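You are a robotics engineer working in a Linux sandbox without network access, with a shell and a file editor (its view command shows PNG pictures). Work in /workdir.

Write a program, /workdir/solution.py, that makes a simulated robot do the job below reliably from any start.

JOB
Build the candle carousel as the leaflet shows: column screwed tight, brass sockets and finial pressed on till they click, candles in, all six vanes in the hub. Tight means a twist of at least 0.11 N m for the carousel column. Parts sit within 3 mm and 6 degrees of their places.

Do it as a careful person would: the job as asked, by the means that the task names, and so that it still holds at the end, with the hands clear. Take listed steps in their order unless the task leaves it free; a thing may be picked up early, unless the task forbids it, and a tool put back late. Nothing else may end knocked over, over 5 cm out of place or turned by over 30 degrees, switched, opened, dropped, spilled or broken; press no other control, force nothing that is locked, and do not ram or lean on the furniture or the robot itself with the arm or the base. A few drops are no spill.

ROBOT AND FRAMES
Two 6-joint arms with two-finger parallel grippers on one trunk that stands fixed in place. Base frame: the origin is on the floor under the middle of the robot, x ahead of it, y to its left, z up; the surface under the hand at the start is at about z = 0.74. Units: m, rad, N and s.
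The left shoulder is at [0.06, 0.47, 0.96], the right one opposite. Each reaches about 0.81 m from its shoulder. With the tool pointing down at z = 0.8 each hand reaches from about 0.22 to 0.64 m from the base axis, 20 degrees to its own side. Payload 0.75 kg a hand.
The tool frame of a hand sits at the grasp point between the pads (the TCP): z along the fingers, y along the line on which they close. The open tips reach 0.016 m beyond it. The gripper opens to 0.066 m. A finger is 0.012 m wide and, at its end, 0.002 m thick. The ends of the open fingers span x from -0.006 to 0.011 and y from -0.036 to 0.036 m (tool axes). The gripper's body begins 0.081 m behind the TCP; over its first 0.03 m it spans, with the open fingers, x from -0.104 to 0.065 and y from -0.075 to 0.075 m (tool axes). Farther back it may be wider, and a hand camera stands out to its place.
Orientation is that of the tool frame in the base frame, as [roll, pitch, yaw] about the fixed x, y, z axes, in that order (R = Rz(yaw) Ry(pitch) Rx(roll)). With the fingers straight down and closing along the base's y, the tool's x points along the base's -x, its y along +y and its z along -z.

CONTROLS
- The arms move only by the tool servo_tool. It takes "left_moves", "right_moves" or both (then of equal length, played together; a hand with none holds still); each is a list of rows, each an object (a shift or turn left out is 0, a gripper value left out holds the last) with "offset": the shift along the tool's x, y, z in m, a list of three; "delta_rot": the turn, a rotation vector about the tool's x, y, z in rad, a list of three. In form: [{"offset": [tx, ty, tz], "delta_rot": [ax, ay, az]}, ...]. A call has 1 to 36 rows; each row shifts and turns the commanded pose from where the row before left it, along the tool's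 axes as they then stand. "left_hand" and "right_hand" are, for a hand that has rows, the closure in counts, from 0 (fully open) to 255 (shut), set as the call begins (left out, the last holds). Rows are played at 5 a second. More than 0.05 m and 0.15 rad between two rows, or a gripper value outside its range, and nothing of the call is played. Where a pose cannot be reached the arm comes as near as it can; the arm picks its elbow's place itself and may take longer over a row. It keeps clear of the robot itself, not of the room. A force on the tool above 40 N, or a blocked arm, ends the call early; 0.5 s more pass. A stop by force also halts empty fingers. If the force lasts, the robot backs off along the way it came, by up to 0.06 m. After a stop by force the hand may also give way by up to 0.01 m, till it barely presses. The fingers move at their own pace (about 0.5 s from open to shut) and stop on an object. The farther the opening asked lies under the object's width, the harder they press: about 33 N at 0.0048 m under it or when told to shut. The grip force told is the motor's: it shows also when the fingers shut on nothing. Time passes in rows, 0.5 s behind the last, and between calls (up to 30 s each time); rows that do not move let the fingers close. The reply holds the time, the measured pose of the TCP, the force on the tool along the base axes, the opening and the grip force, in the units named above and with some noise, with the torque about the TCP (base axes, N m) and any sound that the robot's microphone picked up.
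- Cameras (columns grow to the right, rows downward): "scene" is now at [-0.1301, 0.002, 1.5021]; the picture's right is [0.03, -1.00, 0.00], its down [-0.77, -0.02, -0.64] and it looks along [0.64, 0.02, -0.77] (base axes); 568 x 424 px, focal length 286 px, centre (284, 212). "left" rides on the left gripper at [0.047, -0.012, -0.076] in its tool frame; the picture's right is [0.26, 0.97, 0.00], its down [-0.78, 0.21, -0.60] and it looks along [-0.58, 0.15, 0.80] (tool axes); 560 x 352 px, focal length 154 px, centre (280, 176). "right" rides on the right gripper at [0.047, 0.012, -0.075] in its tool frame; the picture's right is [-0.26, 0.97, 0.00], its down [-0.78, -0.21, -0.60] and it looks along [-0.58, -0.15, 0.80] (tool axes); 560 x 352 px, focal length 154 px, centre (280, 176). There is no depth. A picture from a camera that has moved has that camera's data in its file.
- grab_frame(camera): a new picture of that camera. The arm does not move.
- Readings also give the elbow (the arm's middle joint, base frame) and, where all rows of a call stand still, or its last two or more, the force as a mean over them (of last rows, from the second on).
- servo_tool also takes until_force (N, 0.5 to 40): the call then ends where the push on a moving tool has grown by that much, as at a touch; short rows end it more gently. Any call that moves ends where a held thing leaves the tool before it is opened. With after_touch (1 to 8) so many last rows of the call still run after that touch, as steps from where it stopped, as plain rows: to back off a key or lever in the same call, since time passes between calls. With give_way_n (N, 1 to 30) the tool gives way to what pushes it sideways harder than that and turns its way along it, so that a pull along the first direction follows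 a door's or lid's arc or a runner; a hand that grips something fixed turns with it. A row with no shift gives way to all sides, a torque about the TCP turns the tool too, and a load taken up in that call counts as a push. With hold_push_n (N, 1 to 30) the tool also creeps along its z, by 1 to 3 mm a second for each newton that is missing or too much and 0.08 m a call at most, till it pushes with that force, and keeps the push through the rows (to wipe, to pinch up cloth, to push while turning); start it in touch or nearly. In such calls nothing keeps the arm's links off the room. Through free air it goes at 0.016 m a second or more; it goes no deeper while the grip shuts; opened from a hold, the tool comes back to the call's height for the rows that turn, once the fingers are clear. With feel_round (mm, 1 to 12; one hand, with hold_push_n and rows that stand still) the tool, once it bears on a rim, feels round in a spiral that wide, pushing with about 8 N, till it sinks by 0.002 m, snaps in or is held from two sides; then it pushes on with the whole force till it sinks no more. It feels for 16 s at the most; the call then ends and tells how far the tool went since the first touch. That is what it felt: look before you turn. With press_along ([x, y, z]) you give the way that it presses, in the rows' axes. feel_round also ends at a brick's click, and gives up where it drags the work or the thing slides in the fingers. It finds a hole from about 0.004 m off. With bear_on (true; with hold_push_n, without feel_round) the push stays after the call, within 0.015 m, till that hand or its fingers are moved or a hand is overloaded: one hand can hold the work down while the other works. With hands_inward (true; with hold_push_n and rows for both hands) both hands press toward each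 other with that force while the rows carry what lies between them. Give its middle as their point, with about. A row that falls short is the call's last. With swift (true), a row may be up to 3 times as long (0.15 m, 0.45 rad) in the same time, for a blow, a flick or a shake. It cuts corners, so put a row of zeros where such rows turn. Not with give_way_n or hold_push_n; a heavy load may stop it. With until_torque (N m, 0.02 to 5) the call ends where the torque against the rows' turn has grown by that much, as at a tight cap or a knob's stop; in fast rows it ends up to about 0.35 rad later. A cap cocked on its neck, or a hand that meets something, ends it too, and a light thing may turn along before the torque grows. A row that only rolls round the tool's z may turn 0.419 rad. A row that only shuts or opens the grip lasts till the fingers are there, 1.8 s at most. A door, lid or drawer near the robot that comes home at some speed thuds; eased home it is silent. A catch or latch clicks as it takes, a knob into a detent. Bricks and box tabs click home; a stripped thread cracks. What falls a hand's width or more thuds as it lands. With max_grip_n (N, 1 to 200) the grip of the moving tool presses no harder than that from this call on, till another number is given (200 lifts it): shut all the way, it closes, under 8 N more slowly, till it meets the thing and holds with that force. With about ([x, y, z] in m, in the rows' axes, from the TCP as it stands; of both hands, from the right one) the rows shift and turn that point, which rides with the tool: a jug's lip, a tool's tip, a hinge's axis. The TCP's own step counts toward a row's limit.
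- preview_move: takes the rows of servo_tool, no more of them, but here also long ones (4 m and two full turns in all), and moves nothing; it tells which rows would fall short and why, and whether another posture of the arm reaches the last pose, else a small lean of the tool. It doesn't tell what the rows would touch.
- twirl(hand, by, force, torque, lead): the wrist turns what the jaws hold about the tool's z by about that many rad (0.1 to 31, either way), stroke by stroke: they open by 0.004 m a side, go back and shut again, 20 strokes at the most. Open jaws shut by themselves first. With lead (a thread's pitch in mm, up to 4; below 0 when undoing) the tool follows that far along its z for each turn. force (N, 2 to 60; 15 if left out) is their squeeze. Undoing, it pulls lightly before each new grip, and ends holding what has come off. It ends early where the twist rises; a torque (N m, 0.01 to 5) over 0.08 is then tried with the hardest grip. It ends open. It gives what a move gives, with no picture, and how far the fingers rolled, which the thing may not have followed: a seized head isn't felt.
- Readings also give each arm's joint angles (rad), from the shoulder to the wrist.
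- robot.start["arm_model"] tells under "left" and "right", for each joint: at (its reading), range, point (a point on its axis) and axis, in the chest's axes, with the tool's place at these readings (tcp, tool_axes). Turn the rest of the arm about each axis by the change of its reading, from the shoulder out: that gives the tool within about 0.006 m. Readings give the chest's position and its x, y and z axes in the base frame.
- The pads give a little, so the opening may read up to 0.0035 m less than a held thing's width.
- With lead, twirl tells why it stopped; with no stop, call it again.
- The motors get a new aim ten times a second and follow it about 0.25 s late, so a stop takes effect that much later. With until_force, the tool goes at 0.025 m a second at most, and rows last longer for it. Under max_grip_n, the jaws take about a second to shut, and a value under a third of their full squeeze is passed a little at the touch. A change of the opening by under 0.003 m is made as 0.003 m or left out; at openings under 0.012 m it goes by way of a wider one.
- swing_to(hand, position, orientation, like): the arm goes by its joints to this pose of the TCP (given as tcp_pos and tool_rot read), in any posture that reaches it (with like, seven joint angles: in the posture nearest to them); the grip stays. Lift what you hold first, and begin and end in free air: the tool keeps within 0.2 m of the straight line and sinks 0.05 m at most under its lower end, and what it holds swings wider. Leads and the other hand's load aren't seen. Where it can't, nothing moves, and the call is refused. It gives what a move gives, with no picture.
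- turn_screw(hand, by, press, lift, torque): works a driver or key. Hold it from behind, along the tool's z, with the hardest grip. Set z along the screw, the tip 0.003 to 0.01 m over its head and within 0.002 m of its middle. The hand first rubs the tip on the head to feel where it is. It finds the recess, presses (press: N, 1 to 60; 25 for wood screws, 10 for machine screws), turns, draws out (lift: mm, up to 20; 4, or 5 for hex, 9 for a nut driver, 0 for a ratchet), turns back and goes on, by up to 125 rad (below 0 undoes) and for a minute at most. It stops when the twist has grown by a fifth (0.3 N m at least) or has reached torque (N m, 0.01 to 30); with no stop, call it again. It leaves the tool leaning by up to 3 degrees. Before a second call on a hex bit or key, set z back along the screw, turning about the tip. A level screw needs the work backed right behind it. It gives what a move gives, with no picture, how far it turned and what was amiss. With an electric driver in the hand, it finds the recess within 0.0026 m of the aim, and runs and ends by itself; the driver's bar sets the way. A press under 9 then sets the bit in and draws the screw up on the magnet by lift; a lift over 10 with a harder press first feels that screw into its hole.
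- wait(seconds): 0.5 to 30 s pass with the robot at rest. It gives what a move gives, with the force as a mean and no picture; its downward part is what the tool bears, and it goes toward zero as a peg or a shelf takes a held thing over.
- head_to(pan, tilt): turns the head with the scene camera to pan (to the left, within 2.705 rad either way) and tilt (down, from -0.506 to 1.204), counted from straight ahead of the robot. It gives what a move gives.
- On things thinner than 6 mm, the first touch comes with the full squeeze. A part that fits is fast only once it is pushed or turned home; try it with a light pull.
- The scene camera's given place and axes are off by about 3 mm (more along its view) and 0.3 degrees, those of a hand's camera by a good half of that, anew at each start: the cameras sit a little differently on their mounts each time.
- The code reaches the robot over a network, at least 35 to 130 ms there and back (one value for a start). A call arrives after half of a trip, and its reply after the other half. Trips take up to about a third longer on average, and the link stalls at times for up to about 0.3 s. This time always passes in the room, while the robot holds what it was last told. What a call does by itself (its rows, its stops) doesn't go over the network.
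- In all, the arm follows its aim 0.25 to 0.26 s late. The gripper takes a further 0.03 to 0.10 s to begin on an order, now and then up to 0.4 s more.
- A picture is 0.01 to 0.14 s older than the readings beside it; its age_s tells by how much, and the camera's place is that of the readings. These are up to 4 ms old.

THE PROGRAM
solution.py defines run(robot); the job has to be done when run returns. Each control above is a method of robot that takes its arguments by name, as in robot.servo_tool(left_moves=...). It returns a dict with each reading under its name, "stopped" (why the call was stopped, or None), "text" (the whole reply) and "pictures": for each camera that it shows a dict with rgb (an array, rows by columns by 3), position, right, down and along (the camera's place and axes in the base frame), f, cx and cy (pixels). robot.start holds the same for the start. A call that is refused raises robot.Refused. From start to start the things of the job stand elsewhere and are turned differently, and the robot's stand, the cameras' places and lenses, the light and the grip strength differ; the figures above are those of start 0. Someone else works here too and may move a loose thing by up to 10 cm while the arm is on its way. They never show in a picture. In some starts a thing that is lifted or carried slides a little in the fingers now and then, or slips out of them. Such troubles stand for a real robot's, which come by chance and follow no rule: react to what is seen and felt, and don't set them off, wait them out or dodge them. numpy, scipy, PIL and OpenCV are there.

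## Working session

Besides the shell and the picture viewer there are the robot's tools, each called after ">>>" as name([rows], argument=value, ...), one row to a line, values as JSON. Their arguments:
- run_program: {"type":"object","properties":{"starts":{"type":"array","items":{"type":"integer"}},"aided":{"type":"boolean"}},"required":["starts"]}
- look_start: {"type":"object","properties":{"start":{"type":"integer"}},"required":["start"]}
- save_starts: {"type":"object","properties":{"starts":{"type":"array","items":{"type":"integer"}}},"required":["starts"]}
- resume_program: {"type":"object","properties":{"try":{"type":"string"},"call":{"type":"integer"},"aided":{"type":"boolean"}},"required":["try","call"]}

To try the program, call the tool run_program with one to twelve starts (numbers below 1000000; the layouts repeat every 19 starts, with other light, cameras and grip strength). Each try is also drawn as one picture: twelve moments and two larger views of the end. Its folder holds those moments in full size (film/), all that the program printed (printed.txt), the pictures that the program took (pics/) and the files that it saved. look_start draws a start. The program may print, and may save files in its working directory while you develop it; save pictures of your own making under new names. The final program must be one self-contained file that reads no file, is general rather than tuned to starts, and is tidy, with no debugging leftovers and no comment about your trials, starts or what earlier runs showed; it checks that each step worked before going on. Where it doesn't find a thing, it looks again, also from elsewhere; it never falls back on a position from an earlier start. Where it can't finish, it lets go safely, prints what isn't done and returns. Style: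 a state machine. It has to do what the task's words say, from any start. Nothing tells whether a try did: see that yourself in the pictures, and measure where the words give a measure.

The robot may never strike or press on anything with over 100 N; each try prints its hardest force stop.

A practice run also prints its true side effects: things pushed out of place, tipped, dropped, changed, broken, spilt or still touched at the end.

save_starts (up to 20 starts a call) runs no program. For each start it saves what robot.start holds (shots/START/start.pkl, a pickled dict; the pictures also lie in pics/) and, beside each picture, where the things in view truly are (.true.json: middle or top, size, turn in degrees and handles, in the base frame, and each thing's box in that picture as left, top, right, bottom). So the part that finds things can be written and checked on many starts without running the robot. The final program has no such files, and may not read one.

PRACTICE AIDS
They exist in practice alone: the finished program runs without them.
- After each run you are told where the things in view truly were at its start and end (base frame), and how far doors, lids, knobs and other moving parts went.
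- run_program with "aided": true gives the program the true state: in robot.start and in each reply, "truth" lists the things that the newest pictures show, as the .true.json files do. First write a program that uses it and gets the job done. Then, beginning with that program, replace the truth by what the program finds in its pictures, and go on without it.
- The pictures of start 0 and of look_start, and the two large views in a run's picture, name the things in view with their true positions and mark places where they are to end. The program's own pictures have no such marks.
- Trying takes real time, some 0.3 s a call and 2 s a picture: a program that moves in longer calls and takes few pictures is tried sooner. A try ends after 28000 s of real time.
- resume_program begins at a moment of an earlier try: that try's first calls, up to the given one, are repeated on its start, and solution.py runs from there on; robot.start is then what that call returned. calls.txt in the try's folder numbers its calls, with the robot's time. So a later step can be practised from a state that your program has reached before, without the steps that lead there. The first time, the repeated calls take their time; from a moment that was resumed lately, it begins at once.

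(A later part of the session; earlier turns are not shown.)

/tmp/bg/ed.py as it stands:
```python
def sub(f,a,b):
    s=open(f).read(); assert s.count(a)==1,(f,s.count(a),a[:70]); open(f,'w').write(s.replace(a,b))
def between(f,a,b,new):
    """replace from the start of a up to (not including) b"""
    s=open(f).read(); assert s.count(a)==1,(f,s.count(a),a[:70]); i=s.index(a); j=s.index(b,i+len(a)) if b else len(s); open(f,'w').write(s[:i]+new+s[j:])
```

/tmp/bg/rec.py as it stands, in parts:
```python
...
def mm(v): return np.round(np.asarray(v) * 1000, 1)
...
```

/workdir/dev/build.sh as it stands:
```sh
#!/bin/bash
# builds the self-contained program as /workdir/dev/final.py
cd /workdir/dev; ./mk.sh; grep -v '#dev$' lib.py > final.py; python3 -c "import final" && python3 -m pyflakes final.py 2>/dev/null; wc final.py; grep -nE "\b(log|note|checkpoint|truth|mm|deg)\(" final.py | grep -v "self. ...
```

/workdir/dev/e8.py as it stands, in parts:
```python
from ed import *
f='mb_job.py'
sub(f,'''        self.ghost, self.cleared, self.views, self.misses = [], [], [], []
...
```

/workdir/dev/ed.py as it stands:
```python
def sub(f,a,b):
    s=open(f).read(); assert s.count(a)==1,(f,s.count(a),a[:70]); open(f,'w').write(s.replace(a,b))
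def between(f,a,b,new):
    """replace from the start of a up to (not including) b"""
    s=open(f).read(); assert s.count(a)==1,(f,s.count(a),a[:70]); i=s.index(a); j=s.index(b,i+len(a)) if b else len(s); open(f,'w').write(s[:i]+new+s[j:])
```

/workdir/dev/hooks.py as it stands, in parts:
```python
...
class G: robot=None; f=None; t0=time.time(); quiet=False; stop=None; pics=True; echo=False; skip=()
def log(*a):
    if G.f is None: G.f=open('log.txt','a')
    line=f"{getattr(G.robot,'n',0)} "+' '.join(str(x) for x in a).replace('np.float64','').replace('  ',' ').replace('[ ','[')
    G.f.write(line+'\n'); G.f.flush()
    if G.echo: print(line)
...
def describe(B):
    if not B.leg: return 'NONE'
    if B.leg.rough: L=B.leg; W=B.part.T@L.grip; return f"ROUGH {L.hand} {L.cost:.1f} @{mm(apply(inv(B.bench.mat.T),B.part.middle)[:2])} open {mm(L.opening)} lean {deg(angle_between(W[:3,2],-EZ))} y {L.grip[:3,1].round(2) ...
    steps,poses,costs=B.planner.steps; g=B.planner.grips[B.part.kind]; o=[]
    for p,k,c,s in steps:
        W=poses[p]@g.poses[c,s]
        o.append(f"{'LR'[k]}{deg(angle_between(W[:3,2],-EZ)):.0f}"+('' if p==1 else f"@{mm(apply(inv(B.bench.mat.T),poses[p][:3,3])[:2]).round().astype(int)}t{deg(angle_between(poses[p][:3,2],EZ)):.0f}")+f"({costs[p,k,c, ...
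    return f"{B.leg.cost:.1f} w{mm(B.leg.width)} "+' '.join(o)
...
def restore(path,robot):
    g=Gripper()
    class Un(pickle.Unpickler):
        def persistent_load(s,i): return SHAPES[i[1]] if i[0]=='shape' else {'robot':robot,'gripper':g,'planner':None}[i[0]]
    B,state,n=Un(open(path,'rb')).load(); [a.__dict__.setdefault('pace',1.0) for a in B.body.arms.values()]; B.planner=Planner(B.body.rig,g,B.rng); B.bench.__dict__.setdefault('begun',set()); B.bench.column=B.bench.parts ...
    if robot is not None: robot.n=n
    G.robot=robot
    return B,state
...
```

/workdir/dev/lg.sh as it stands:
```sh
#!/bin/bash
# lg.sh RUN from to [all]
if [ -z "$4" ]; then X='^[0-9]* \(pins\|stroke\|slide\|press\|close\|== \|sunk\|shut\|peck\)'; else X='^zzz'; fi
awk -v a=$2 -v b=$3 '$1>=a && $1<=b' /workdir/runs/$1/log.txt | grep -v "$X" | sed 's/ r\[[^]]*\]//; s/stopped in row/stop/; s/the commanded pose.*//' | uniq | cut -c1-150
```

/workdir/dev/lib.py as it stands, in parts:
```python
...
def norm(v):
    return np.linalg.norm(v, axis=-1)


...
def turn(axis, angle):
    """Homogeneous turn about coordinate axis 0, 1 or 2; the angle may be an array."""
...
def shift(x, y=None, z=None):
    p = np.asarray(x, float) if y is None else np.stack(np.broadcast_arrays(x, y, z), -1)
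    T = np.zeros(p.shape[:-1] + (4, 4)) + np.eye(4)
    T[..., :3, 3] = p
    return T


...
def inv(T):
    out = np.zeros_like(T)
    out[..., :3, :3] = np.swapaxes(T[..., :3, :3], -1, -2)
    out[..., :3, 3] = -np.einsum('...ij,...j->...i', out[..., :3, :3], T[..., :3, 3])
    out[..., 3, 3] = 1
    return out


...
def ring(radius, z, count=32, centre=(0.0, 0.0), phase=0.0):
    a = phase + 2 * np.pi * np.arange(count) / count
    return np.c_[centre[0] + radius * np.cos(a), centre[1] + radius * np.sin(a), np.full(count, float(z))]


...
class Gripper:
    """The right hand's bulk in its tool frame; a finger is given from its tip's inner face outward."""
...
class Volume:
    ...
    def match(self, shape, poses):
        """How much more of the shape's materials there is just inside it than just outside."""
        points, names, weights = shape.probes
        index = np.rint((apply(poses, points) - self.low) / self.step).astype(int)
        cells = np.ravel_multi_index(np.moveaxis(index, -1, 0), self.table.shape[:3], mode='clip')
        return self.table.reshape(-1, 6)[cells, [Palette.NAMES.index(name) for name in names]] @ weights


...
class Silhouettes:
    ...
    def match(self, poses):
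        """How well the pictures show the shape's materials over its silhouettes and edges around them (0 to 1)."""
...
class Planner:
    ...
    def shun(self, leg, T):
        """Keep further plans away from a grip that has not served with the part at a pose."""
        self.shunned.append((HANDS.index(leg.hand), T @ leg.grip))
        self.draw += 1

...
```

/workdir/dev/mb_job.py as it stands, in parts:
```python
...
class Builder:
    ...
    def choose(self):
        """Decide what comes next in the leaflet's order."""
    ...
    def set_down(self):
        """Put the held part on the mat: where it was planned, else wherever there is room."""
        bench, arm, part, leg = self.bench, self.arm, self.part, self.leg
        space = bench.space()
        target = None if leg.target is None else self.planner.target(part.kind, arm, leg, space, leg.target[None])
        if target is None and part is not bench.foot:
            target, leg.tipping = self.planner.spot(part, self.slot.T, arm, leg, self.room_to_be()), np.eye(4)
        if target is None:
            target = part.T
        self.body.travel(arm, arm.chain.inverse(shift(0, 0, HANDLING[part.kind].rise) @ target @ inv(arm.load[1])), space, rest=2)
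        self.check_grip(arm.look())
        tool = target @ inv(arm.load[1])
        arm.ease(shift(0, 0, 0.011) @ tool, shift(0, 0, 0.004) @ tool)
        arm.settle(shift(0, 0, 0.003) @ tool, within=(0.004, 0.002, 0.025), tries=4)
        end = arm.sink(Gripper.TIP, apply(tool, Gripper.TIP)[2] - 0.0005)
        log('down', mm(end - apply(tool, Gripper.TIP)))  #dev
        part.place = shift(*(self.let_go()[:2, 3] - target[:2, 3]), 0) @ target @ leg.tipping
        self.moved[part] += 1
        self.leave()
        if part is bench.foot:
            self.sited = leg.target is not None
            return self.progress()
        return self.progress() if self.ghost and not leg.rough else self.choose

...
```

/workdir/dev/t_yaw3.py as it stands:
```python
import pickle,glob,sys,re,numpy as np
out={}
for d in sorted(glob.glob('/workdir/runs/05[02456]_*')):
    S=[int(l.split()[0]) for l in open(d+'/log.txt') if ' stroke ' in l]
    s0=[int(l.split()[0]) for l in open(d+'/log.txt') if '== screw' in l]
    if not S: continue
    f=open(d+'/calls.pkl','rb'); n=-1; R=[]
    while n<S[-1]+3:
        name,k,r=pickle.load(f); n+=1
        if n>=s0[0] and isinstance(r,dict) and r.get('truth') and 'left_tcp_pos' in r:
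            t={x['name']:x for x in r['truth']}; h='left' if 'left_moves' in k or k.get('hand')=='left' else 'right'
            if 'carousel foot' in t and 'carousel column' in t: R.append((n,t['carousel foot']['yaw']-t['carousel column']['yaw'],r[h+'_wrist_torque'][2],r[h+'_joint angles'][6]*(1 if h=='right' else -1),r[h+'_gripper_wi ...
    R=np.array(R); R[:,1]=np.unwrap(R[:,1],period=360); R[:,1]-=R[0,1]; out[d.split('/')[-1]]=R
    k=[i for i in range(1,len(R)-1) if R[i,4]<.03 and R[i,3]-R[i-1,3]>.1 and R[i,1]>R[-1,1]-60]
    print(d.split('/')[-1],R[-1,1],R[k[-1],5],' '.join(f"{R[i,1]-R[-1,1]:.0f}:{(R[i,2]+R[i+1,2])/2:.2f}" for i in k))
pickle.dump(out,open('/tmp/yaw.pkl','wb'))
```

```bash
cd /workdir/dev; grep -n "check vane" ../runs/056_start107/log.txt | cut -c1-170; ./lg.sh 056_start107 1440 1580 | cut -c1-210 | tail -70
```

```text
434:1001 == check vane 2464s
436:1005 check vane 0.56 186 d[0. 0.7 1.2] r[-1.3 1.5 -0. ] TRUE d[2.8 0.8 -0.9] tilt 4/3 yaw 37/37
486:1118 == check vane 2713s
488:1122 check vane 0.53 165 d[-0.2 -0.1 1. ] r[-1.4 0.9 -0. ] TRUE d[1.9 0.6 -0.5] tilt 5/3 yaw 99/99
522:1205 == check vane 2905s
524:1209 check vane 0.51 171 d[-0.1 -0.1 0.6] r[-2.3 1.1 -0.4] TRUE d[2.4 0.6 1.1] tilt 4/3 yaw -21/-20
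558:1284 == check vane 3077s
560:1288 check vane 0.57 139 d[-0.1 -0.4 -0.7] r[-2.2 2.5 -0.1] TRUE d[2.8 0.8 1.9] tilt 4/3 yaw -78/-77
595:1362 == check vane 3256s
597:1366 check vane 0.54 181 d[-0.2 0.7 -0.2] r[2.5 1.9 0.5] TRUE d[2.6 0.9 2.5] tilt 2/3 yaw 160/160
666:1532 == check vane 3640s
668:1536 check vane 0.25 166 d[-1.7 1.1 0.8] r[0.9 1.1 0.2] TRUE d[-0.8 2.9 1. ] tilt 2/3 yaw -141/-137
684:1548 == check vane 3674s
686:1552 check vane 0.26 190 d[-1.6 1.3 0.5] r[1.8 1. 0.1] TRUE d[-0.6 2.  0.9] tilt 2/3 yaw -141/-138
702:1564 == check vane 3719s
704:1568 check vane 0.4 163 d[-1.2 -0.6 2. ] r[-3.4 2.7 2.2] TRUE d[5.3 -3.  0.9] tilt 2/3 yaw -141/-146
1443 down [-0.9 0.9 0. ]
1446 plan vane 3.1 w9.8 R49@[-6 83]t32(1.8) R33(0.8)
1455 refit vane [(1.2), (1.21)] d[0.9 -0.8 -0. ]
1455 plan vane 10.7 w9.8 L51@[-6 82]t36(2.9) L49@[-6 82]t32(1.5) R49@[-6 82]t32(1.8) R33(0.8)
1463 refit vane [(1.28), (1.26)] d[-0.2 0.3 -0.6]
1463 plan vane 9.7 w9.8 L51@[-6 82]t35(1.8) L49@[-6 82]t32(1.5) R49@[-6 82]t32(1.8) R33(0.8)
1477 lift [0.2 -1. 42.8] [5.35 -7.68 -3.71]
1478 held 0.58 53 d[-0.4 -0.  0.2] w 9.0 TRUE d[3.1 0.4 0.3] tilt 35/34 yaw 179/179
1480 held 0.61 53 d[-0.2 -0. -0. ] w 9.0 TRUE d[3.1 0.4 -0.5] tilt 32/32 yaw 178/179
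1486 down [-0.8 -0.3 0.3]
1489 plan vane 3.1 w9.8 R49@[-6 82]t32(1.8) R33(0.8)
1497 refit vane [(1.33)] d[0.2 0.2 0.2]
1497 plan vane 2.2 w9.8 R49@[-6 82]t32(0.9) R33(0.8)
1510 lift [-0.4 0.3 42. ] [4.32 8.64 -4.2 ]
1511 held 0.54 59 d[-1.1 -0.  0.8] w 9.0 TRUE d[1.4 0.3 0.7] tilt 33/33 yaw 179/179
1517 held 0.49 59 d[-0.2 -0.  0.4] w 8.9 TRUE d[0.6 -0.1 1.6] tilt 2/2 yaw -141/-140
1517 built hub 0.56 129 d[-0.1 -0.5 0.6] TRUE d[2.7 1.1 0.3] tilt 1/0 yaw -20/160
1517 audit vane False 0.1 177 d[0.2 1. 0.2] TRUE d[-8.4 66.2 1.4] tilt 2/3 yaw 160/-140
1536 built hub 0.54 52 d[-0.1 0.1 0. ] TRUE d[1.8 -0.  0.9] tilt 0/0 yaw -21/163
1536 check vane 0.25 166 d[-1.7 1.1 0.8] TRUE d[-0.8 2.9 1. ] tilt 2/3 yaw -141/-137
1548 mat 0.36 502 d[0.3 0. -0. ]
1548 built foot 0.39 971 d[-0.9 0.4 0.3] TRUE d[2.7 -0.4 1.1] tilt 0/0 yaw 156/-23
1548 built hub 0.35 247 d[0.1 -0.8 -0.1] TRUE d[2.7 0.4 1.1] tilt 0/0 yaw -21/160
1548 align vane 0.6 363 -0.2
1548 audit finial False 0.17 317 d[-0.5 -0.4 -0. ] 
1548 audit vane True 0.49 451 d[0.1 -0.2 1.9] TRUE d[3.3 1.3 1.1] tilt 2/3 yaw 99/99
1548 audit vane True 0.6 361 d[-0.3 0.2 2.1] TRUE d[3.6 0.6 1.1] tilt 2/3 yaw 39/39
1548 audit vane True 0.54 465 d[0. 0.1 1.8] TRUE d[2.9 -0.3 1.1] tilt 2/3 yaw -21/-21
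1548 audit vane True 0.5 412 d[-0.2 0.1 1.9] TRUE d[2. 0.5 1.1] tilt 2/3 yaw -81/-81
1548 audit vane True 0.51 474 d[-0.1 0.1 1.7] TRUE d[2.8 0.2 1.1] tilt 2/3 yaw -141/-141
1548 audit vane True 0.54 535 d[0.2 0.3 2.2] TRUE d[2.4 1.1 1.1] tilt 2/3 yaw 159/159
1548 audit candle True 0.58 49 d[-0.1 0.6 0.2] TRUE d[2.9 1.1 1.3] tilt 0/0
1548 audit candle True 0.6 73 d[-0.4 0.7 0.1] TRUE d[2.3 0.2 1.3] tilt 0/0
1548 audit candle True 0.57 109 d[0.2 0.1 0.2] TRUE d[3.5 0.7 1.3] tilt 0/0
1548 audit candle True 0.68 92 d[-0.3 0.5 -0.1] TRUE d[3. 0.6 1.3] tilt 0/0
1552 built hub 0.63 35 d[1.3 0.6 0.1] TRUE d[1.4 -0.2 0.8] tilt 0/0 yaw -21/162
1552 check vane 0.26 190 d[-1.6 1.3 0.5] TRUE d[-0.6 2.  0.9] tilt 2/3 yaw -141/-138
1564 mat 0.36 545 d[-0. -0.2 -0. ]
1564 built foot 0.35 805 d[-1.5 -0.1 -0.1] TRUE d[2.9 -0.2 1.1] tilt 0/0 yaw 156/-23
1564 built hub 0.41 225 d[0.2 -0.4 -0.4] TRUE d[2.7 0.3 1.3] tilt 0/0 yaw -21/160
1564 align vane 0.54 335 -0.6
1564 audit finial False 0.15 328 d[-1.1 0.5 -1.1] 
1564 audit vane True 0.51 369 d[-0.2 -0.3 1.8] TRUE d[3.3 1.1 1.4] tilt 2/3 yaw 99/99
1564 audit vane True 0.5 362 d[-0.3 0.2 1.7] TRUE d[3.6 0.6 1.4] tilt 2/3 yaw 39/39
1564 audit vane True 0.55 335 d[0.1 -0.  1.9] TRUE d[3. -0.3 1.4] tilt 2/3 yaw -21/-21
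1564 audit vane True 0.4 353 d[0. -0.1 0.9] TRUE d[2.2 0.5 1.4] tilt 2/3 yaw -81/-81
1564 audit vane True 0.52 445 d[-0.5 -0.1 2.1] TRUE d[2.9 0. 1.4] tilt 2/3 yaw -141/-141
1564 audit vane True 0.51 505 d[-0.  0.1 1.9] TRUE d[2.5 0.9 1.4] tilt 2/3 yaw 159/159
1564 audit candle True 0.49 51 d[-0. -0.  0.2] TRUE d[2.8 0.9 1.5] tilt 0/0
1564 audit candle True 0.63 54 d[-0.7 0. -0.1] TRUE d[2.3 0.2 1.5] tilt 0/0
1564 audit candle True 0.56 67 d[0.2 0.4 -0.1] TRUE d[3.7 0.7 1.5] tilt 0/0
1564 audit candle True 0.6 110 d[-0.4 0.6 -0.2] TRUE d[3.1 0.4 1.5] tilt 0/0
1568 built hub 0.47 57 d[1.3 -1.9 0.1] TRUE d[1.5 2.2 0.9] tilt 0/0 yaw -21/154
1568 check vane 0.4 163 d[-1.2 -0.6 2. ] TRUE d[5.3 -3.  0.9] tilt 2/3 yaw -141/-146
1568 plan finial 7.4 w15.2 L0@[-85 31]t0(0.2) L0@[-106 -13]t0(1.7) R0@[-106 -13]t0(2.1) R0(0.4)
1576 refit finial [(1.52), (1.52)] d[-1.4 -0.2 0.6]
1576 plan finial 6.4 w15.2 L0@[-86 30]t0(-0.8) L0@[-106 -13]t0(1.7) R0@[-106 -13]t0(2.1) R0(0.4)
```

```bash
cd /workdir/dev; ./lg.sh 056_start104 1195 1470 | grep -E "plan|refit|TROUBLE|found|down|shut|held" | cut -c1-200
```

```text
1204 plan finial NONE
1204 plan finial ROUGH right 4.2 @[-59.9 -406.2] open 22.5 lean 13.9 y [-1.  0.07 0.01]
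1210 refit finial [(1.4), (1.4)] d[0.1 0.8 -0. ]
1210 plan finial ROUGH right 2.1 @[-59.7 -405.8] open 22.1 lean 15.5 y [-0.99 0.12 -0.01]
1218   [1218 servo_tool t=1830.6] stop 7 (right hand): the held thing left the tool; 
1218 TROUBLE stop 7 (right hand): the held thing left the tool; 
1244 found [('finial', (1.4))] of 1
1244 plan finial 11.4 w15.2 R5@[-42 -418]t80(0.9) R15@[-105 129]t90(0.5) L45@[-105 129]t90(1.3) L45@[-97 78]t0(1.0) R0@[-97 78]t0(0.2) R0(0.4)
1250 refit finial [(1.45), (1.46)] d[0.3 2.1 3.5]
1250 plan finial 12.3 w15.2 R0@[-42 -416]t90(-0.6) R0@[-30 80]t90(2.3) L45@[-30 80]t90(2.3) L45@[-100  78]t0(1.0) R0@[-100  78]t0(0.2) R0(0.4)
1260 held 0.57 38 d[0.1 -0. -0.4] w 15.0 
1262 held 0.63 38 d[-0.1 -0. -0.4] w 15.0 
1268 down [-1.7 -0.1 0.8]
1271 plan finial 11.0 w15.2 R0@[-100 -270]t90(0.4) R0@[-135  97]t90(0.4) L45@[-135  97]t90(1.3) L45@[-93 96]t0(1.0) R0@[-93 96]t0(0.3) R0(0.4)
1277 refit finial [(0.92), (1.55)] d[-6.2 -1.3 0.7]
1277 plan finial 12.3 w15.2 R0@[-106 -271]t90(-0.7) R0@[-30 80]t90(2.3) L45@[-30 80]t90(2.3) L45@[-100  78]t0(1.0) R0@[-100  78]t0(0.2) R0(0.4)
1286 held 0.66 38 d[-0.1 0. -0.2] w 14.7 
1288 held 0.78 38 d[0. -0. -0.1] w 14.7 
1294 down [-2.5 -0.4 0.4]
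1297 plan finial 13.4 w15.2 R0@[-116 -261]t90(0.4) R0@[-30 80]t90(2.3) L45@[-30 80]t90(2.3) L45@[-100  78]t0(1.0) R0@[-100  78]t0(0.2) R0(0.4)
1303 refit finial [(1.57), (1.56)] d[-0.2 -0.1 0.1]
1303 plan finial 12.4 w15.2 R0@[-116 -261]t90(-0.6) R0@[-30 80]t90(2.3) L45@[-30 80]t90(2.3) L45@[-100  78]t0(1.0) R0@[-100  78]t0(0.2) R0(0.4)
1312 held 0.77 38 d[-0.2 -0. -0.2] w 14.7 
1314 held 0.65 38 d[0.  0. -0.2] w 14.7 
1320 down [-1.  0.4 0.5]
1323 plan finial 10.9 w15.2 R0@[-99 -269]t90(0.4) R0@[-135  97]t90(0.4) L45@[-135  97]t90(1.3) L45@[-93 96]t0(1.0) R0@[-93 96]t0(0.3) R0(0.4)
1329 refit finial [(1.56), (1.56)] d[-0.4 -0.3 0.3]
1329 plan finial 12.3 w15.2 R0@[-100 -270]t90(-0.7) R0@[-30 80]t90(2.3) L45@[-30 80]t90(2.3) L45@[-100  78]t0(1.0) R0@[-100  78]t0(0.2) R0(0.4)
1338 held 0.67 39 d[-0.2 0. -0.2] w 15.0 
1340 held 0.68 38 d[-0.  0. -0.1] w 14.7 
1346 down [-1.5 -1.1 0.5]
1349 plan finial 11.0 w15.2 R0@[-100 -271]t90(0.4) R0@[-135  97]t90(0.4) L45@[-135  97]t90(1.3) L45@[-93 96]t0(1.0) R0@[-93 96]t0(0.3) R0(0.4)
1355 refit finial [(1.53), (1.56)] d[-0.3 0.6 -0.2]
1355 plan finial 12.3 w15.2 R5@[-100 -270]t85(-0.7) R0@[-30 80]t90(2.3) L45@[-30 80]t90(2.3) L45@[-100  78]t0(1.0) R0@[-100  78]t0(0.2) R0(0.4)
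1364 held 0.62 38 d[0.2 -0. -0.3] w 14.7 
1366 held 0.67 38 d[0.1 -0. -0.2] w 14.7 
1372 down [-1.6 -0.5 0.3]
1375 plan finial 10.9 w15.2 R5@[-91 -262]t85(0.3) R0@[-135  97]t90(0.4) L45@[-135  97]t90(1.3) L45@[-93 96]t0(1.0) R0@[-93 96]t0(0.3) R0(0.4)
1381 refit finial [(1.57), (1.56)] d[0.1 -0.4 0.8]
1381 plan finial 11.1 w15.2 R15@[-91 -262]t90(-0.6) R15@[-126 -246]t90(0.5) R45@[-126 -246]t90(2.2) R45@[-97 78]t0(1.0) R0@[-97 78]t0(0.3) R0(0.4)
1390 held 0.71 37 d[0.1 -0. -0.1] w 14.7 
1392 held 0.71 37 d[0.2 -0. -0.2] w 14.7 
1398 down [-2.9 -0.3 1.1]
1401 plan finial 6.7 w15.2 R45@[-129 -247]t90(2.2) R45@[-89 72]t0(1.0) R0@[-89 72]t0(0.2) R0(0.5)
1407 refit finial [(1.65), (1.67)] d[0.1 -0.8 0.5]
1407 plan finial 5.6 w15.2 R45@[-128 -247]t90(1.1) R45@[-89 72]t0(1.0) R0@[-89 72]t0(0.2) R0(0.5)
1417 held 0.8 42 d[0.2 -0. -0.2] w 14.7 
1419 held 0.76 42 d[0.1 -0. -0.3] w 14.7 
1425 down [-2. -0.3 0.2]
1428 plan finial 0.6 w15.2 R0@[-91 72]t0(0.2) R0(0.4)
1434 refit finial [(1.53), (1.54)] d[0.6 -0.3 -0.1]
1434 plan finial -0.4 w15.2 R0@[-91 71]t0(-0.8) R0(0.4)
1444 held 0.73 35 d[0.3 0. -0.1] w 14.7 
1450 held 0.8 35 d[0.1 -0. -0.1] w 14.7 
```

```bash
cd /workdir/dev; python3 - <<'E'
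from ed import *
sub('mb_job.py','''        """Put the held part on the mat: where it was planned, else wherever there is room."""
        bench, arm, part, leg = self.bench, self.arm, self.part, self.leg
        space = bench.space()
        target = None if leg.target is None else self.planner.target(part.kind, arm, leg, space, leg.target[None])
''','''        """Put the held part on the mat: where it was planned or close by, else wherever there is room."""
        bench, arm, part, leg = self.bench, self.arm, self.part, self.leg
        space, target = bench.space(), None
        if leg.target is not None:
            offsets = np.vstack([np.zeros(3), ring(0.005, 0, 6), ring(0.01, 0, 12)])
            target = self.planner.target(part.kind, arm, leg, space, shift(offsets) @ leg.target, 600 * norm(offsets))
            if target is None:
                self.planner.shun(leg, leg.target)
''')
sub('mb_job.py','''            self.sited = leg.target is not None
''','''            self.sited = leg.target is not None
''')
E
./mk.sh; ls ../runs/056_start104/s | tail -22 | tr '\n' ' '; cat > t_104.py <<'E'
from hooks import *
G.pics=False; G.f=open('/dev/null','w')
B,state=restore('/workdir/runs/056_start104/s/1297_choose.pkl',None)
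print(B.choose().__name__, describe(B))
arm,leg,part=B.arm,B.leg,B.part; space=B.bench.space(part)
offsets = np.vstack([np.zeros(3), ring(0.005, 0, 6), ring(0.01, 0, 12)])
for a in (-.06,-.04,-.02,-.01,0,.01,.02,.04,.06):
    arm.load=part.shape, shift(Gripper.TIP)@turn(1,a)@shift(-Gripper.TIP)@inv(leg.grip)
    t0=B.planner.target(part.kind,arm,leg,space,leg.target[None]); t=B.planner.target(part.kind,arm,leg,space,shift(offsets)@leg.target,600*norm(offsets))
    print(a,t0 is not None, None if t is None else mm(t[:3,3]-leg.target[:3,3]))
E
python3 t_104.py; grep -E "^(1286|1312|1338|1364) held" ../runs/056_start104/log.txt
```

```text
1047_choose.pkl 1078_choose.pkl 1099_mount.pkl 1124_choose.pkl 1157_choose.pkl 1178_mount.pkl 1204_choose.pkl 1218_recover.pkl 1222_choose.pkl 1222_inspect.pkl 1234_choose.pkl 1244_choose.pkl 1271_choose.pkl 1297_choose.pkl 1323_choose.pkl 1349_choose.pkl 1375_choose.pkl 1401_choose.pkl 1428_choose.pkl 1444_mount.pkl 1489_choose.pkl 1489_inspect.pkl approach 10.4 w15.2 R0@[-116 -261]t90(0.4) R0@[-68  94]t90(0.4) L45@[-68  94]t90(1.3) L45@[-97  82]t0(1.0) R0@[-97  82]t0(0.2) R0(0.4)
-0.06 True [0. 0. 0.]
-0.04 True [0. 0. 0.]
-0.02 True [0. 0. 0.]
-0.01 True [0. 0. 0.]
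0 True [0. 0. 0.]
0.01 True [0. 0. 0.]
0.02 True [0. 0. 0.]
0.04 True [0. 0. 0.]
0.06 True [0. 0. 0.]
1286 held 0.66 38 d[-0.1 0. -0.2] r[0. -0. 0.] w 14.7 
1312 held 0.77 38 d[-0.2 -0. -0.2] r[0. -0. 0.] w 14.7 
1338 held 0.67 39 d[-0.2 0. -0.2] r[0. -0. 0.] w 15.0 
1364 held 0.62 38 d[0.2 -0. -0.3] r[0. -0. 0.] w 14.7 
```

```bash
cd /workdir/dev; cat > t_104.py <<'E'
from hooks import *
G.pics=False; G.f=open('/dev/null','w')
B,state=restore('/workdir/runs/056_start104/s/1297_choose.pkl',None)
B.choose()
arm,leg,part=B.arm,B.leg,B.part; space=B.bench.space(part)
offsets = np.vstack([np.zeros(3), ring(0.005, 0, 6), ring(0.01, 0, 12)])
arm.load=part.shape,inv(leg.grip)
for d in np.arange(0,.09,.005):
    T=shift(d,-d/3,0)@leg.target; t1=time.time()
    t0=B.planner.target(part.kind,arm,leg,space,T[None]); t=B.planner.target(part.kind,arm,leg,space,shift(offsets)@T,600*norm(offsets))
    print(mm(d),t0 is not None, None if t is None else mm(t[:3,3]-T[:3,3]),round(time.time()-t1,2))
E
python3 t_104.py; python3 - <<'E'
import re,glob,numpy as np
tot=0
for f in sorted(glob.glob('/workdir/runs/05[2456]_*/log.txt')):
    tgt=None; down=False
    for l in open(f):
        m=re.match(r'(\d+) plan (\w+) ',l)
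        if ' down ' in l: down=True
        if 'TROUBLE' in l: tgt=None
        if m:
            P=[np.array(x.split(),float) for x in re.findall(r'@\[([^\]]*)\]',l)]
            if down and tgt is not None and kind==m[2] and P and not aside:
                tot+=1
                if np.linalg.norm(P[0]-tgt)>25: print(f.split('/')[3],m[1],kind,tgt,P[0])
            down=False; kind=m[2]; tgt=P[1] if len(P)>1 else None; aside='aside' in l
print(tot)
E
```

```text
0.0 True [0. 0. 0.] 0.02
5.0 True [0. 0. 0.] 0.02
10.0 False [-2.5  4.3  0. ] 0.04
15.0 False [-2.5  4.3  0. ] 0.03
20.0 False [-5.   8.7  0. ] 0.07
25.0 False None 0.06
30.0 False None 0.05
35.0 False None 0.05
40.0 False None 0.04
45.0 False None 0.03
50.0 False None 0.02
55.0 False None 0.01
60.0 False None 0.01
65.0 False None 0.0
70.0 False None 0.0
75.0 False None 0.0
80.0 False None 0.0
85.0 False None 0.0
054_start85 1270 finial [-125.   40.] [-125. -267.]
054_start88 1433 vane [-52.  11.] [-54. 214.]
056_start104 1271 finial [-30.  80.] [-100. -270.]
056_start104 1297 finial [-30.  80.] [-116. -261.]
056_start104 1323 finial [-30.  80.] [ -99. -269.]
056_start104 1349 finial [-30.  80.] [-100. -271.]
056_start104 1375 finial [-30.  80.] [ -91. -262.]
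296
```

```bash
cd /workdir/dev; ./build.sh; sed -n 1,94p m1_kin.py; cat m2_cal.py; python3 - <<'E'
import ast,re,collections
src=open('/workdir/dev/final.py').read(); t=ast.parse(src)
words=collections.Counter(re.findall(r'[A-Za-z_]\w*',src))
names=set()
for n in ast.walk(t):
    if isinstance(n,(ast.FunctionDef,ast.ClassDef)): names.add(n.name)
    if isinstance(n,ast.Name) and isinstance(n.ctx,ast.Store): names.add(n.id)
    if isinstance(n,ast.Attribute) and isinstance(n.ctx,ast.Store): names.add(n.attr)
    if isinstance(n,ast.arg): names.add(n.arg)
print([n for n in names if words[n]<2])
for f in ast.walk(t):
    if isinstance(f,ast.FunctionDef):
        st={n.id for n in ast.walk(f) if isinstance(n,ast.Name) and isinstance(n.ctx,ast.Store)}|{a.arg for a in f.args.args}
        ld={n.id for n in ast.walk(f) if isinstance(n,ast.Name) and isinstance(n.ctx,ast.Load)}
        if st-ld-{'_','self'}: print(f.name,st-ld-{'_','self'})
L=[len(l) for l in src.split('\n')]; print(max(L),sum(l>120 for l in L),sum(l>140 for l in L))
E
```

```text
  2707  17192 144356 final.py
1252:        r, g, b = (np.log(rgb + 10) - 0.3 * np.log(280 - rgb)).transpose(2, 0, 1)
"""Builds the candle carousel: column, sockets, candles, hub, vanes, finial."""
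import collections
import contextlib
import copy
import functools
import itertools

import cv2
import numpy as np
from scipy import ndimage
from scipy.sparse import csgraph
from scipy.spatial import ConvexHull, cKDTree
from scipy.spatial.transform import Rotation

# ---------------------------------------------------------------- geometry

EX, EY, EZ = np.eye(3)
HANDS = ('left', 'right')


def unit(v):
    v = np.asarray(v, float)
    return v / np.maximum(np.linalg.norm(v, axis=-1, keepdims=True), 1e-12)


def norm(v):
    return np.linalg.norm(v, axis=-1)


def wrap(angle, period=2 * np.pi):
    return (angle + period / 2) % period - period / 2


def turn(axis, angle):
    """Homogeneous turn about coordinate axis 0, 1 or 2; the angle may be an array."""
    angle = np.asarray(angle, float)
    T = np.zeros(angle.shape + (4, 4))
    i, j = (axis + 1) % 3, (axis + 2) % 3
    T[..., axis, axis] = T[..., 3, 3] = 1
    T[..., i, i] = T[..., j, j] = np.cos(angle)
    T[..., j, i] = np.sin(angle)
    T[..., i, j] = -np.sin(angle)
    return T


def shift(x, y=None, z=None):
    p = np.asarray(x, float) if y is None else np.stack(np.broadcast_arrays(x, y, z), -1)
    T = np.zeros(p.shape[:-1] + (4, 4)) + np.eye(4)
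    T[..., :3, 3] = p
    return T


def pose(position, rotvec=(0, 0, 0)):
    T = shift(position)
    T[..., :3, :3] = Rotation.from_rotvec(rotvec).as_matrix()
    return T


def rotvec(T):
    return Rotation.from_matrix(T[..., :3, :3]).as_rotvec()


def inv(T):
    out = np.zeros_like(T)
    out[..., :3, :3] = np.swapaxes(T[..., :3, :3], -1, -2)
    out[..., :3, 3] = -np.einsum('...ij,...j->...i', out[..., :3, :3], T[..., :3, 3])
    out[..., 3, 3] = 1
    return out


def apply(T, points):
    """Points (n, 3) or one point under one pose or a stack of poses."""
    points = np.asarray(points, float)
    if points.ndim == 1:
        return T[..., :3, :3] @ points + T[..., :3, 3]
    return points @ np.swapaxes(T[..., :3, :3], -1, -2) + T[..., None, :3, 3]


def turned(T, vector, centre=None):
    """T turned by a base-frame rotation vector about a point (its own origin by default)."""
    centre = T[:3, 3] if centre is None else np.asarray(centre)
    return pose(centre, vector) @ shift(-centre) @ T


def arc(a, b):
    """The least rotation vector that takes direction a to direction b."""
    axis = np.cross(a, b)
    if norm(axis) < 1e-9 and np.dot(a, b) < 0:
        axis = np.cross(a, EX if abs(a[0]) < 0.9 else EY) * 1e-9
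    return unit(axis) * np.arctan2(norm(axis), np.dot(a, b))


def angle_between(a, b):
    return np.arccos(np.clip(np.sum(unit(a) * unit(b), -1), -1, 1))

# ------------------------------------------------------------------- views

class View:
    """A picture with its camera's read pose, and the true pose once that is known."""

    def __init__(self, camera, picture, joints=None, opening=0.0):
        self.camera, self.joints, self.opening = camera, joints, opening
        self.rgb = np.ascontiguousarray(picture['rgb'])
        self.f, self.centre = picture['f'], np.array([picture['cx'], picture['cy']]) - 0.5
        self.read = camera_pose(picture)
        self.T = self.read
        self.near = np.full(self.rgb.shape[:2], np.inf, np.float32)
        self.hiders, self.cache = [], {}

    @property
    def eye(self):
        return self.T[:3, 3]

    def project(self, points):
        """Pixels and depths of base-frame points (..., 3)."""
        p = (np.asarray(points) - self.eye) @ self.T[:3, :3]
        return p[..., :2] / np.maximum(p[..., 2:], 1e-3) * self.f + self.centre, p[..., 2]

    def rays(self, pixels):
        p = (np.asarray(pixels, float) - self.centre) / self.f
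        return np.concatenate([p, np.ones(p.shape[:-1] + (1,))], -1) @ self.T[:3, :3].T

    def on_level(self, pixels, z):
        d = self.rays(pixels)
        return self.eye + d * ((z - self.eye[2]) / np.minimum(d[..., 2], -1e-6))[..., None]

    def sees(self, pixels, depth):
        h, w = self.near.shape
        u, v = np.rint(np.moveaxis(np.clip(pixels, -9, 9999), -1, 0)).astype(int)
        inside = (depth > 0.015) & (u >= 2) & (u < w - 2) & (v >= 2) & (v < h - 2)
        return inside & (depth < self.near[np.clip(v, 0, h - 1), np.clip(u, 0, w - 1)])


def sample(image, pixels):
    """Bilinear values of a float32 image at pixels (..., 2)."""
    flat = np.clip(pixels, -9, 9999).reshape(-1, 2).astype(np.float32)
    count = len(flat)
    if not count:
        return np.zeros(pixels.shape[:-1] + image.shape[2:], np.float32)
    grid = np.pad(flat, ((0, -count % 256), (0, 0))).reshape(-1, 256, 2)
    out = cv2.remap(image, grid, None, cv2.INTER_LINEAR, borderMode=cv2.BORDER_REPLICATE)
    return out.reshape((-1,) + image.shape[2:])[:count].reshape(pixels.shape[:-1] + image.shape[2:])


# ------------------------------------------------------------- calibration

def features(view):
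    grey = cv2.cvtColor(view.rgb, cv2.COLOR_RGB2GRAY)
    grey = cv2.resize(grey, None, fx=1.5, fy=1.5, interpolation=cv2.INTER_CUBIC)
    mask = cv2.erode(np.isinf(view.near).astype(np.uint8), np.ones((9, 9), np.uint8))
    mask = cv2.resize(mask, grey.shape[::-1], interpolation=cv2.INTER_NEAREST)
    keys, marks = cv2.SIFT_create(1200, contrastThreshold=0.012).detectAndCompute(grey, mask)
    if marks is None:
        return np.zeros((0, 2)), np.zeros((0, 128), np.float32)
    pixels = (np.array([k.pt for k in keys]) + 0.25) / 1.5 - 0.5
    return pixels, np.sqrt(marks / marks.sum(1, keepdims=True))


def feature_tracks(views):
    """Spots seen in several views, as rows of (view, track, u, v)."""
    found = [features(v) for v in views]
    first = np.cumsum([0] + [len(f[0]) for f in found])
    root = np.arange(first[-1])

    def find(k):
        while root[k] != k:
            root[k] = k = root[root[k]]
        return k

    for i, j in itertools.combinations(range(len(views)), 2):
        (pi, mi), (pj, mj) = found[i], found[j]
        if min(len(pi), len(pj)) < 20 or views[i].T[:3, 2] @ views[j].T[:3, 2] < 0.5:
            continue
        score = mi @ mj.T
        best, two = score.argmax(1), np.partition(score, -2, axis=1)[:, -2:]
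        a = np.flatnonzero((1 - two[:, 1] < 0.6 * (1 - two[:, 0])) & (score.argmax(0)[best] == np.arange(len(best))))
        b = best[a]
        if len(a) < 12:
            continue
        xi, xj = (pi[a] - views[i].centre) / views[i].f, (pj[b] - views[j].centre) / views[j].f
        _, good = cv2.findEssentialMat(xi, xj, np.eye(3), cv2.RANSAC, 0.999, 0.006)
        if good is not None and good.sum() >= 10:
            for k in np.flatnonzero(good):
                root[find(first[i] + a[k])] = find(first[j] + b[k])
    groups = {}
    for i, (pixels, _) in enumerate(found):
        for k, pixel in enumerate(pixels):
            groups.setdefault(find(first[i] + k), []).append((i, *pixel))
    tracks = [g for g in groups.values() if len({row[0] for row in g}) >= max(3, 0.9 * len(g))]
    return np.array([(i, n, u, v) for n, g in enumerate(tracks) for i, u, v in g]).reshape(-1, 4)


class Rig:
    """Both arms and the head camera, calibrated against each other on what they see."""

    SPREAD = np.concatenate([Chain.SPREAD, Chain.SPREAD, [.003, .003, .005, .005, .005, .005]])

    def __init__(self, start):
        self.chain = {hand: Chain(hand, start) for hand in HANDS}
        self.head_error = np.zeros(6)
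        self.information = np.diag(self.SPREAD ** -2)

    def true_camera(self, view, errors=None):
        errors = self.errors() if errors is None else errors
        n = len(Chain.SPREAD)
        if view.camera == 'scene':
            return view.read @ pose(errors[-6:-3], errors[-3:])
        k = HANDS.index(view.camera)
        return self.chain[view.camera].true_camera(view.read, view.joints, errors[k * n:k * n + n])

    def errors(self):
        return np.concatenate([self.chain[hand].error for hand in HANDS] + [self.head_error])

    def adopt(self, errors, views):
        n = len(Chain.SPREAD)
        self.chain['left'].error, self.chain['right'].error, self.head_error = np.split(errors, [n, 2 * n])
        for view in views:
            view.T = self.true_camera(view)

    def rates(self, views):
        """How each view's eye shifts and turns with each of the errors."""
        errors = self.errors()
        T = np.array([self.true_camera(view) for view in views])
        moved = np.array([[self.true_camera(view, errors + 1e-5 * e) for e in np.eye(len(errors))] for view in views])
        shifts = moved[..., :3, 3] - T[:, None, :3, 3]
        return shifts / 1e-5, rotvec((moved @ inv(T)[:, None]).reshape(-1, 4, 4)).reshape(shifts.shape) / 1e-5

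    def calibrate(self, views):
        """Bundle adjustment of the reading errors on spots that several views share."""
        rows = feature_tracks(views)
        cam, spot, pixel = rows[:, 0].astype(int), rows[:, 1].astype(int), rows[:, 2:]
        f = np.array([v.f for v in views])[cam, None]
        slope = (pixel - np.array([v.centre for v in views])[cam]) / f
        spread, errors, count = self.SPREAD, self.errors(), spot.max() + 1
        weight = np.ones(len(cam))

        def per_spot(values):
            out = np.zeros((count,) + values.shape[1:])
            np.add.at(out, spot, values)
            return out

        for step in range(24):
            T = np.array([view.T for view in views])
            if step % 4 == 0:
                d_eye, d_turn = self.rates(views)
            R, eye = T[cam, :3, :3], T[cam, :3, 3]
            if step < 12:
                ray = unit(np.einsum('nij,nj->ni', R, np.c_[slope, np.ones(len(cam))]))
                across = (np.eye(3) - ray[:, :, None] * ray[:, None, :]) * weight[:, None, None]
                normal = per_spot(across) + 1e-9 * np.eye(3)
                X = np.linalg.solve(normal, per_spot(across @ eye[..., None]))[..., 0]
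                wide = np.linalg.eigvalsh(normal)[:, 0] > 0.004 * per_spot(weight)
            arm = X[spot] - eye
            local = np.einsum('nji,nj->ni', R, arm)
            depth = np.maximum(local[:, 2:], 0.02)
            miss = (local[:, :2] / depth - slope) * f
            scale = max(0.45, 12 * 0.75 ** step)
            weight = (wide[spot] & (local[:, 2] > 0.05)) / (1 + (norm(miss) / scale) ** 2) ** (1 if step < 14 else 1.5) + 1e-9
            J = np.concatenate([np.eye(2) + np.zeros((len(cam), 1, 1)), -(local[:, :2] / depth)[..., None]], 2)
            JX = (J * (f / depth)[..., None]) @ np.swapaxes(R, 1, 2)
            JE = np.cross(JX, arm[:, None]) @ np.swapaxes(d_turn[cam], 1, 2) - JX @ np.swapaxes(d_eye[cam], 1, 2)
            w = (weight / (2 * scale) ** 2)[:, None, None]
            XT = np.swapaxes(JX, 1, 2) * w
            V = np.linalg.inv(per_spot(XT @ JX) + 10 * np.eye(3))
            W, g = per_spot(XT @ JE), per_spot(XT @ miss[..., None])
            flat, flat_w = JE.reshape(-1, len(errors)), (JE * w).reshape(-1, len(errors))
            H = flat_w.T @ flat - W.reshape(-1, len(errors)).T @ (V @ W).reshape(-1, len(errors)) + np.diag(spread ** -2)
            b = flat_w.T @ miss.ravel() - W.reshape(-1, len(errors)).T @ (V @ g).ravel() + errors / spread ** 2
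            change = -np.linalg.solve(H, b)
            errors = errors + change
            X = X - (V @ (g + W @ change[:, None]))[..., 0]
            self.adopt(errors, views)
        self.information = H
['end', '__call__']
set_down {'end'}
145 77 2
```

```bash
cd /workdir/dev; sed -n 1,58p m5_parts.py; grep -n "#" final.py | grep -v "# ---"
```

```text
# ------------------------------------------------------------------- parts

def vane_blade():
    outline = [(36.3, 7.6), (92.5, 18.7), (99.3, 15.85), (103.7, 9.35)]
    flat = np.array([(x, side * y, z) for x, y in outline for side in (-1, 1) for z in (-1.45, 1.45)])
    return apply(shift(0, 0, 5.9) @ turn(0, np.radians(28.5)), flat)


TABLE_HEIGHT, MAT_THICKNESS, MAT_HALF = 0.74, 0.010, np.array([0.16, 0.39])
FOOT_HEIGHT, FOOT_RADIUS = 0.018, 0.081
PIN_PLACES = [pose((0.062 * np.cos(a), 0.062 * np.sin(a), FOOT_HEIGHT)) for a in np.pi / 4 + np.arange(4) * np.pi / 2]
VANE_PLACES = [turn(2, a) @ shift(0.01635, 0, 0.02) for a in np.arange(6) * np.pi / 3]
DROOP = turn(1, np.radians(3))
RACK_PLACES = {'vane': [shift(x, y, 0.0145) @ DROOP for x in (-0.135, 0.02) for y in (0.17, 0.245, 0.32)],
               'candle': [shift(x, -0.33, 0.0) for x in (-0.105, -0.035, 0.035, 0.105)]}
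SLOTS = {'column': ('foot', [shift(0, 0, FOOT_HEIGHT)]), 'socket': ('foot', PIN_PLACES), 'candle': ('socket', [shift(0, 0, 0.0103)]),
         'hub': ('column', [shift(0, 0, 0.14)]), 'vane': ('hub', [T @ DROOP for T in VANE_PLACES]),
         'finial': ('column', [shift(0, 0, 0.170)])}
VANE_SWEEP = lathe(*itertools.product((0.092, 0.107, 0.122), (0.01, 0.032)), count=160)
SQUARE = np.array([[1, 1, 0], [-1, 1, 0], [-1, -1, 0], [1, -1, 0]])

SHAPES = {
    'foot': Shape([('dark', lathe((85, 0), (85, 13.6), (80.8, 18), count=72)),
                   ('brass', lathe((3.9, 18), (3.9, 28.5), (2.8, 29.7), count=12))]
                  + [('brass', lathe((2.8, 18), (3.0, 23), (2.0, 24.2), count=12, centre=1000 * T[:2, 3]))
                     for T in PIN_PLACES], spacing=2.5, order=4),
    'column': Shape([('wood', lathe((15, 0), (15, 14), (11, 20))), ('wood', lathe((11, 20), (11, 95))),
                     ('wood', lathe((11, 95), (13.7, 102), (9, 110))), ('wood', lathe((9, 110), (9, 138))),
                     ('brass', lathe((8, 138), (8, 140))), (None, lathe((2.25, 140), (2.25, 179), (1, 180.3), count=12))],
                    [(ring(4, 0, 16), -EZ)], 2.0),
    'socket': Shape([('brass', lathe((9, 0), (9, 8))), ('brass', lathe((9, 7), (15, 9.3), (15, 10.3))),
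                     ('brass', lathe((9.85, 10.3), (9.85, 24.9)))],
                    [(ring(6.8, 24.9), EZ), (ring(3.1, 0, 16), -EZ)], 1.0),
    'candle': Shape([('red', lathe((6.5, 0), (6.5, 61), (1.8, 71), count=24)), (None, lathe((0.9, 71), (0.9, 79), count=6))]),
    'hub': Shape([('dark', lathe((27.55, 0), (27.55, 20), count=6, phase=np.pi / 6))],
                 [(apply(T, SQUARE * 0.0039) * 1000, EZ) for T in VANE_PLACES] + [(ring(2.2, 20, 16), EZ)], 1.2, order=6),
    'vane': Shape([('cream', vane_blade()), ('wood', box((-4.4, 39.7), (-4.9, 4.9), (0, 11.5))),
                   ('wood', box((-4, 4), (-4, 4), (-13, 0)))], order=1),
    'finial': Shape([('brass', lathe((7.6, 0), (7.6, 15.3), (6.15, 19), (2.35, 24), (0.4, 26)))],
                    [(ring(3.2, 0, 16), -EZ)], 1.0),
    'mat': Shape([('green', box((-160, 160), (-390, 390), (-10, 0)))], spacing=8),
    'racks': Shape([('wood', box((x - 12.5, x + 12.5), (157.5, 332.5), (0, 14))) for x in (-135, 20)]
                   + [('wood', box((-125, 125), (-349, -311), (0, 16))), ('wood', lathe((3, 0), (3, 10), count=8, centre=(108, -151)))],
                   spacing=2.5),
    'leaflet': Shape([('cream', slabs((1.5, (0, 150), (-210, 210)), (261, (150,), (-210, 210))))], spacing=6),
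    'other kit': Shape([(None, box((72, 300), (430, 750), (-10, 0))), (None, box((130, 300), (445, 750), (0, 130)))], spacing=7),
    'trunk': Shape([(None, box((145, 175), (-700, 700), (760, 840)))], spacing=10),
}


class Thing:
    """A part or fixture, loose at a pose or riding at a place on its host."""

    def __init__(self, kind, place, host=None):
        self.kind, self.shape, self.place, self.host = kind, SHAPES[kind], place, host

    @property
```

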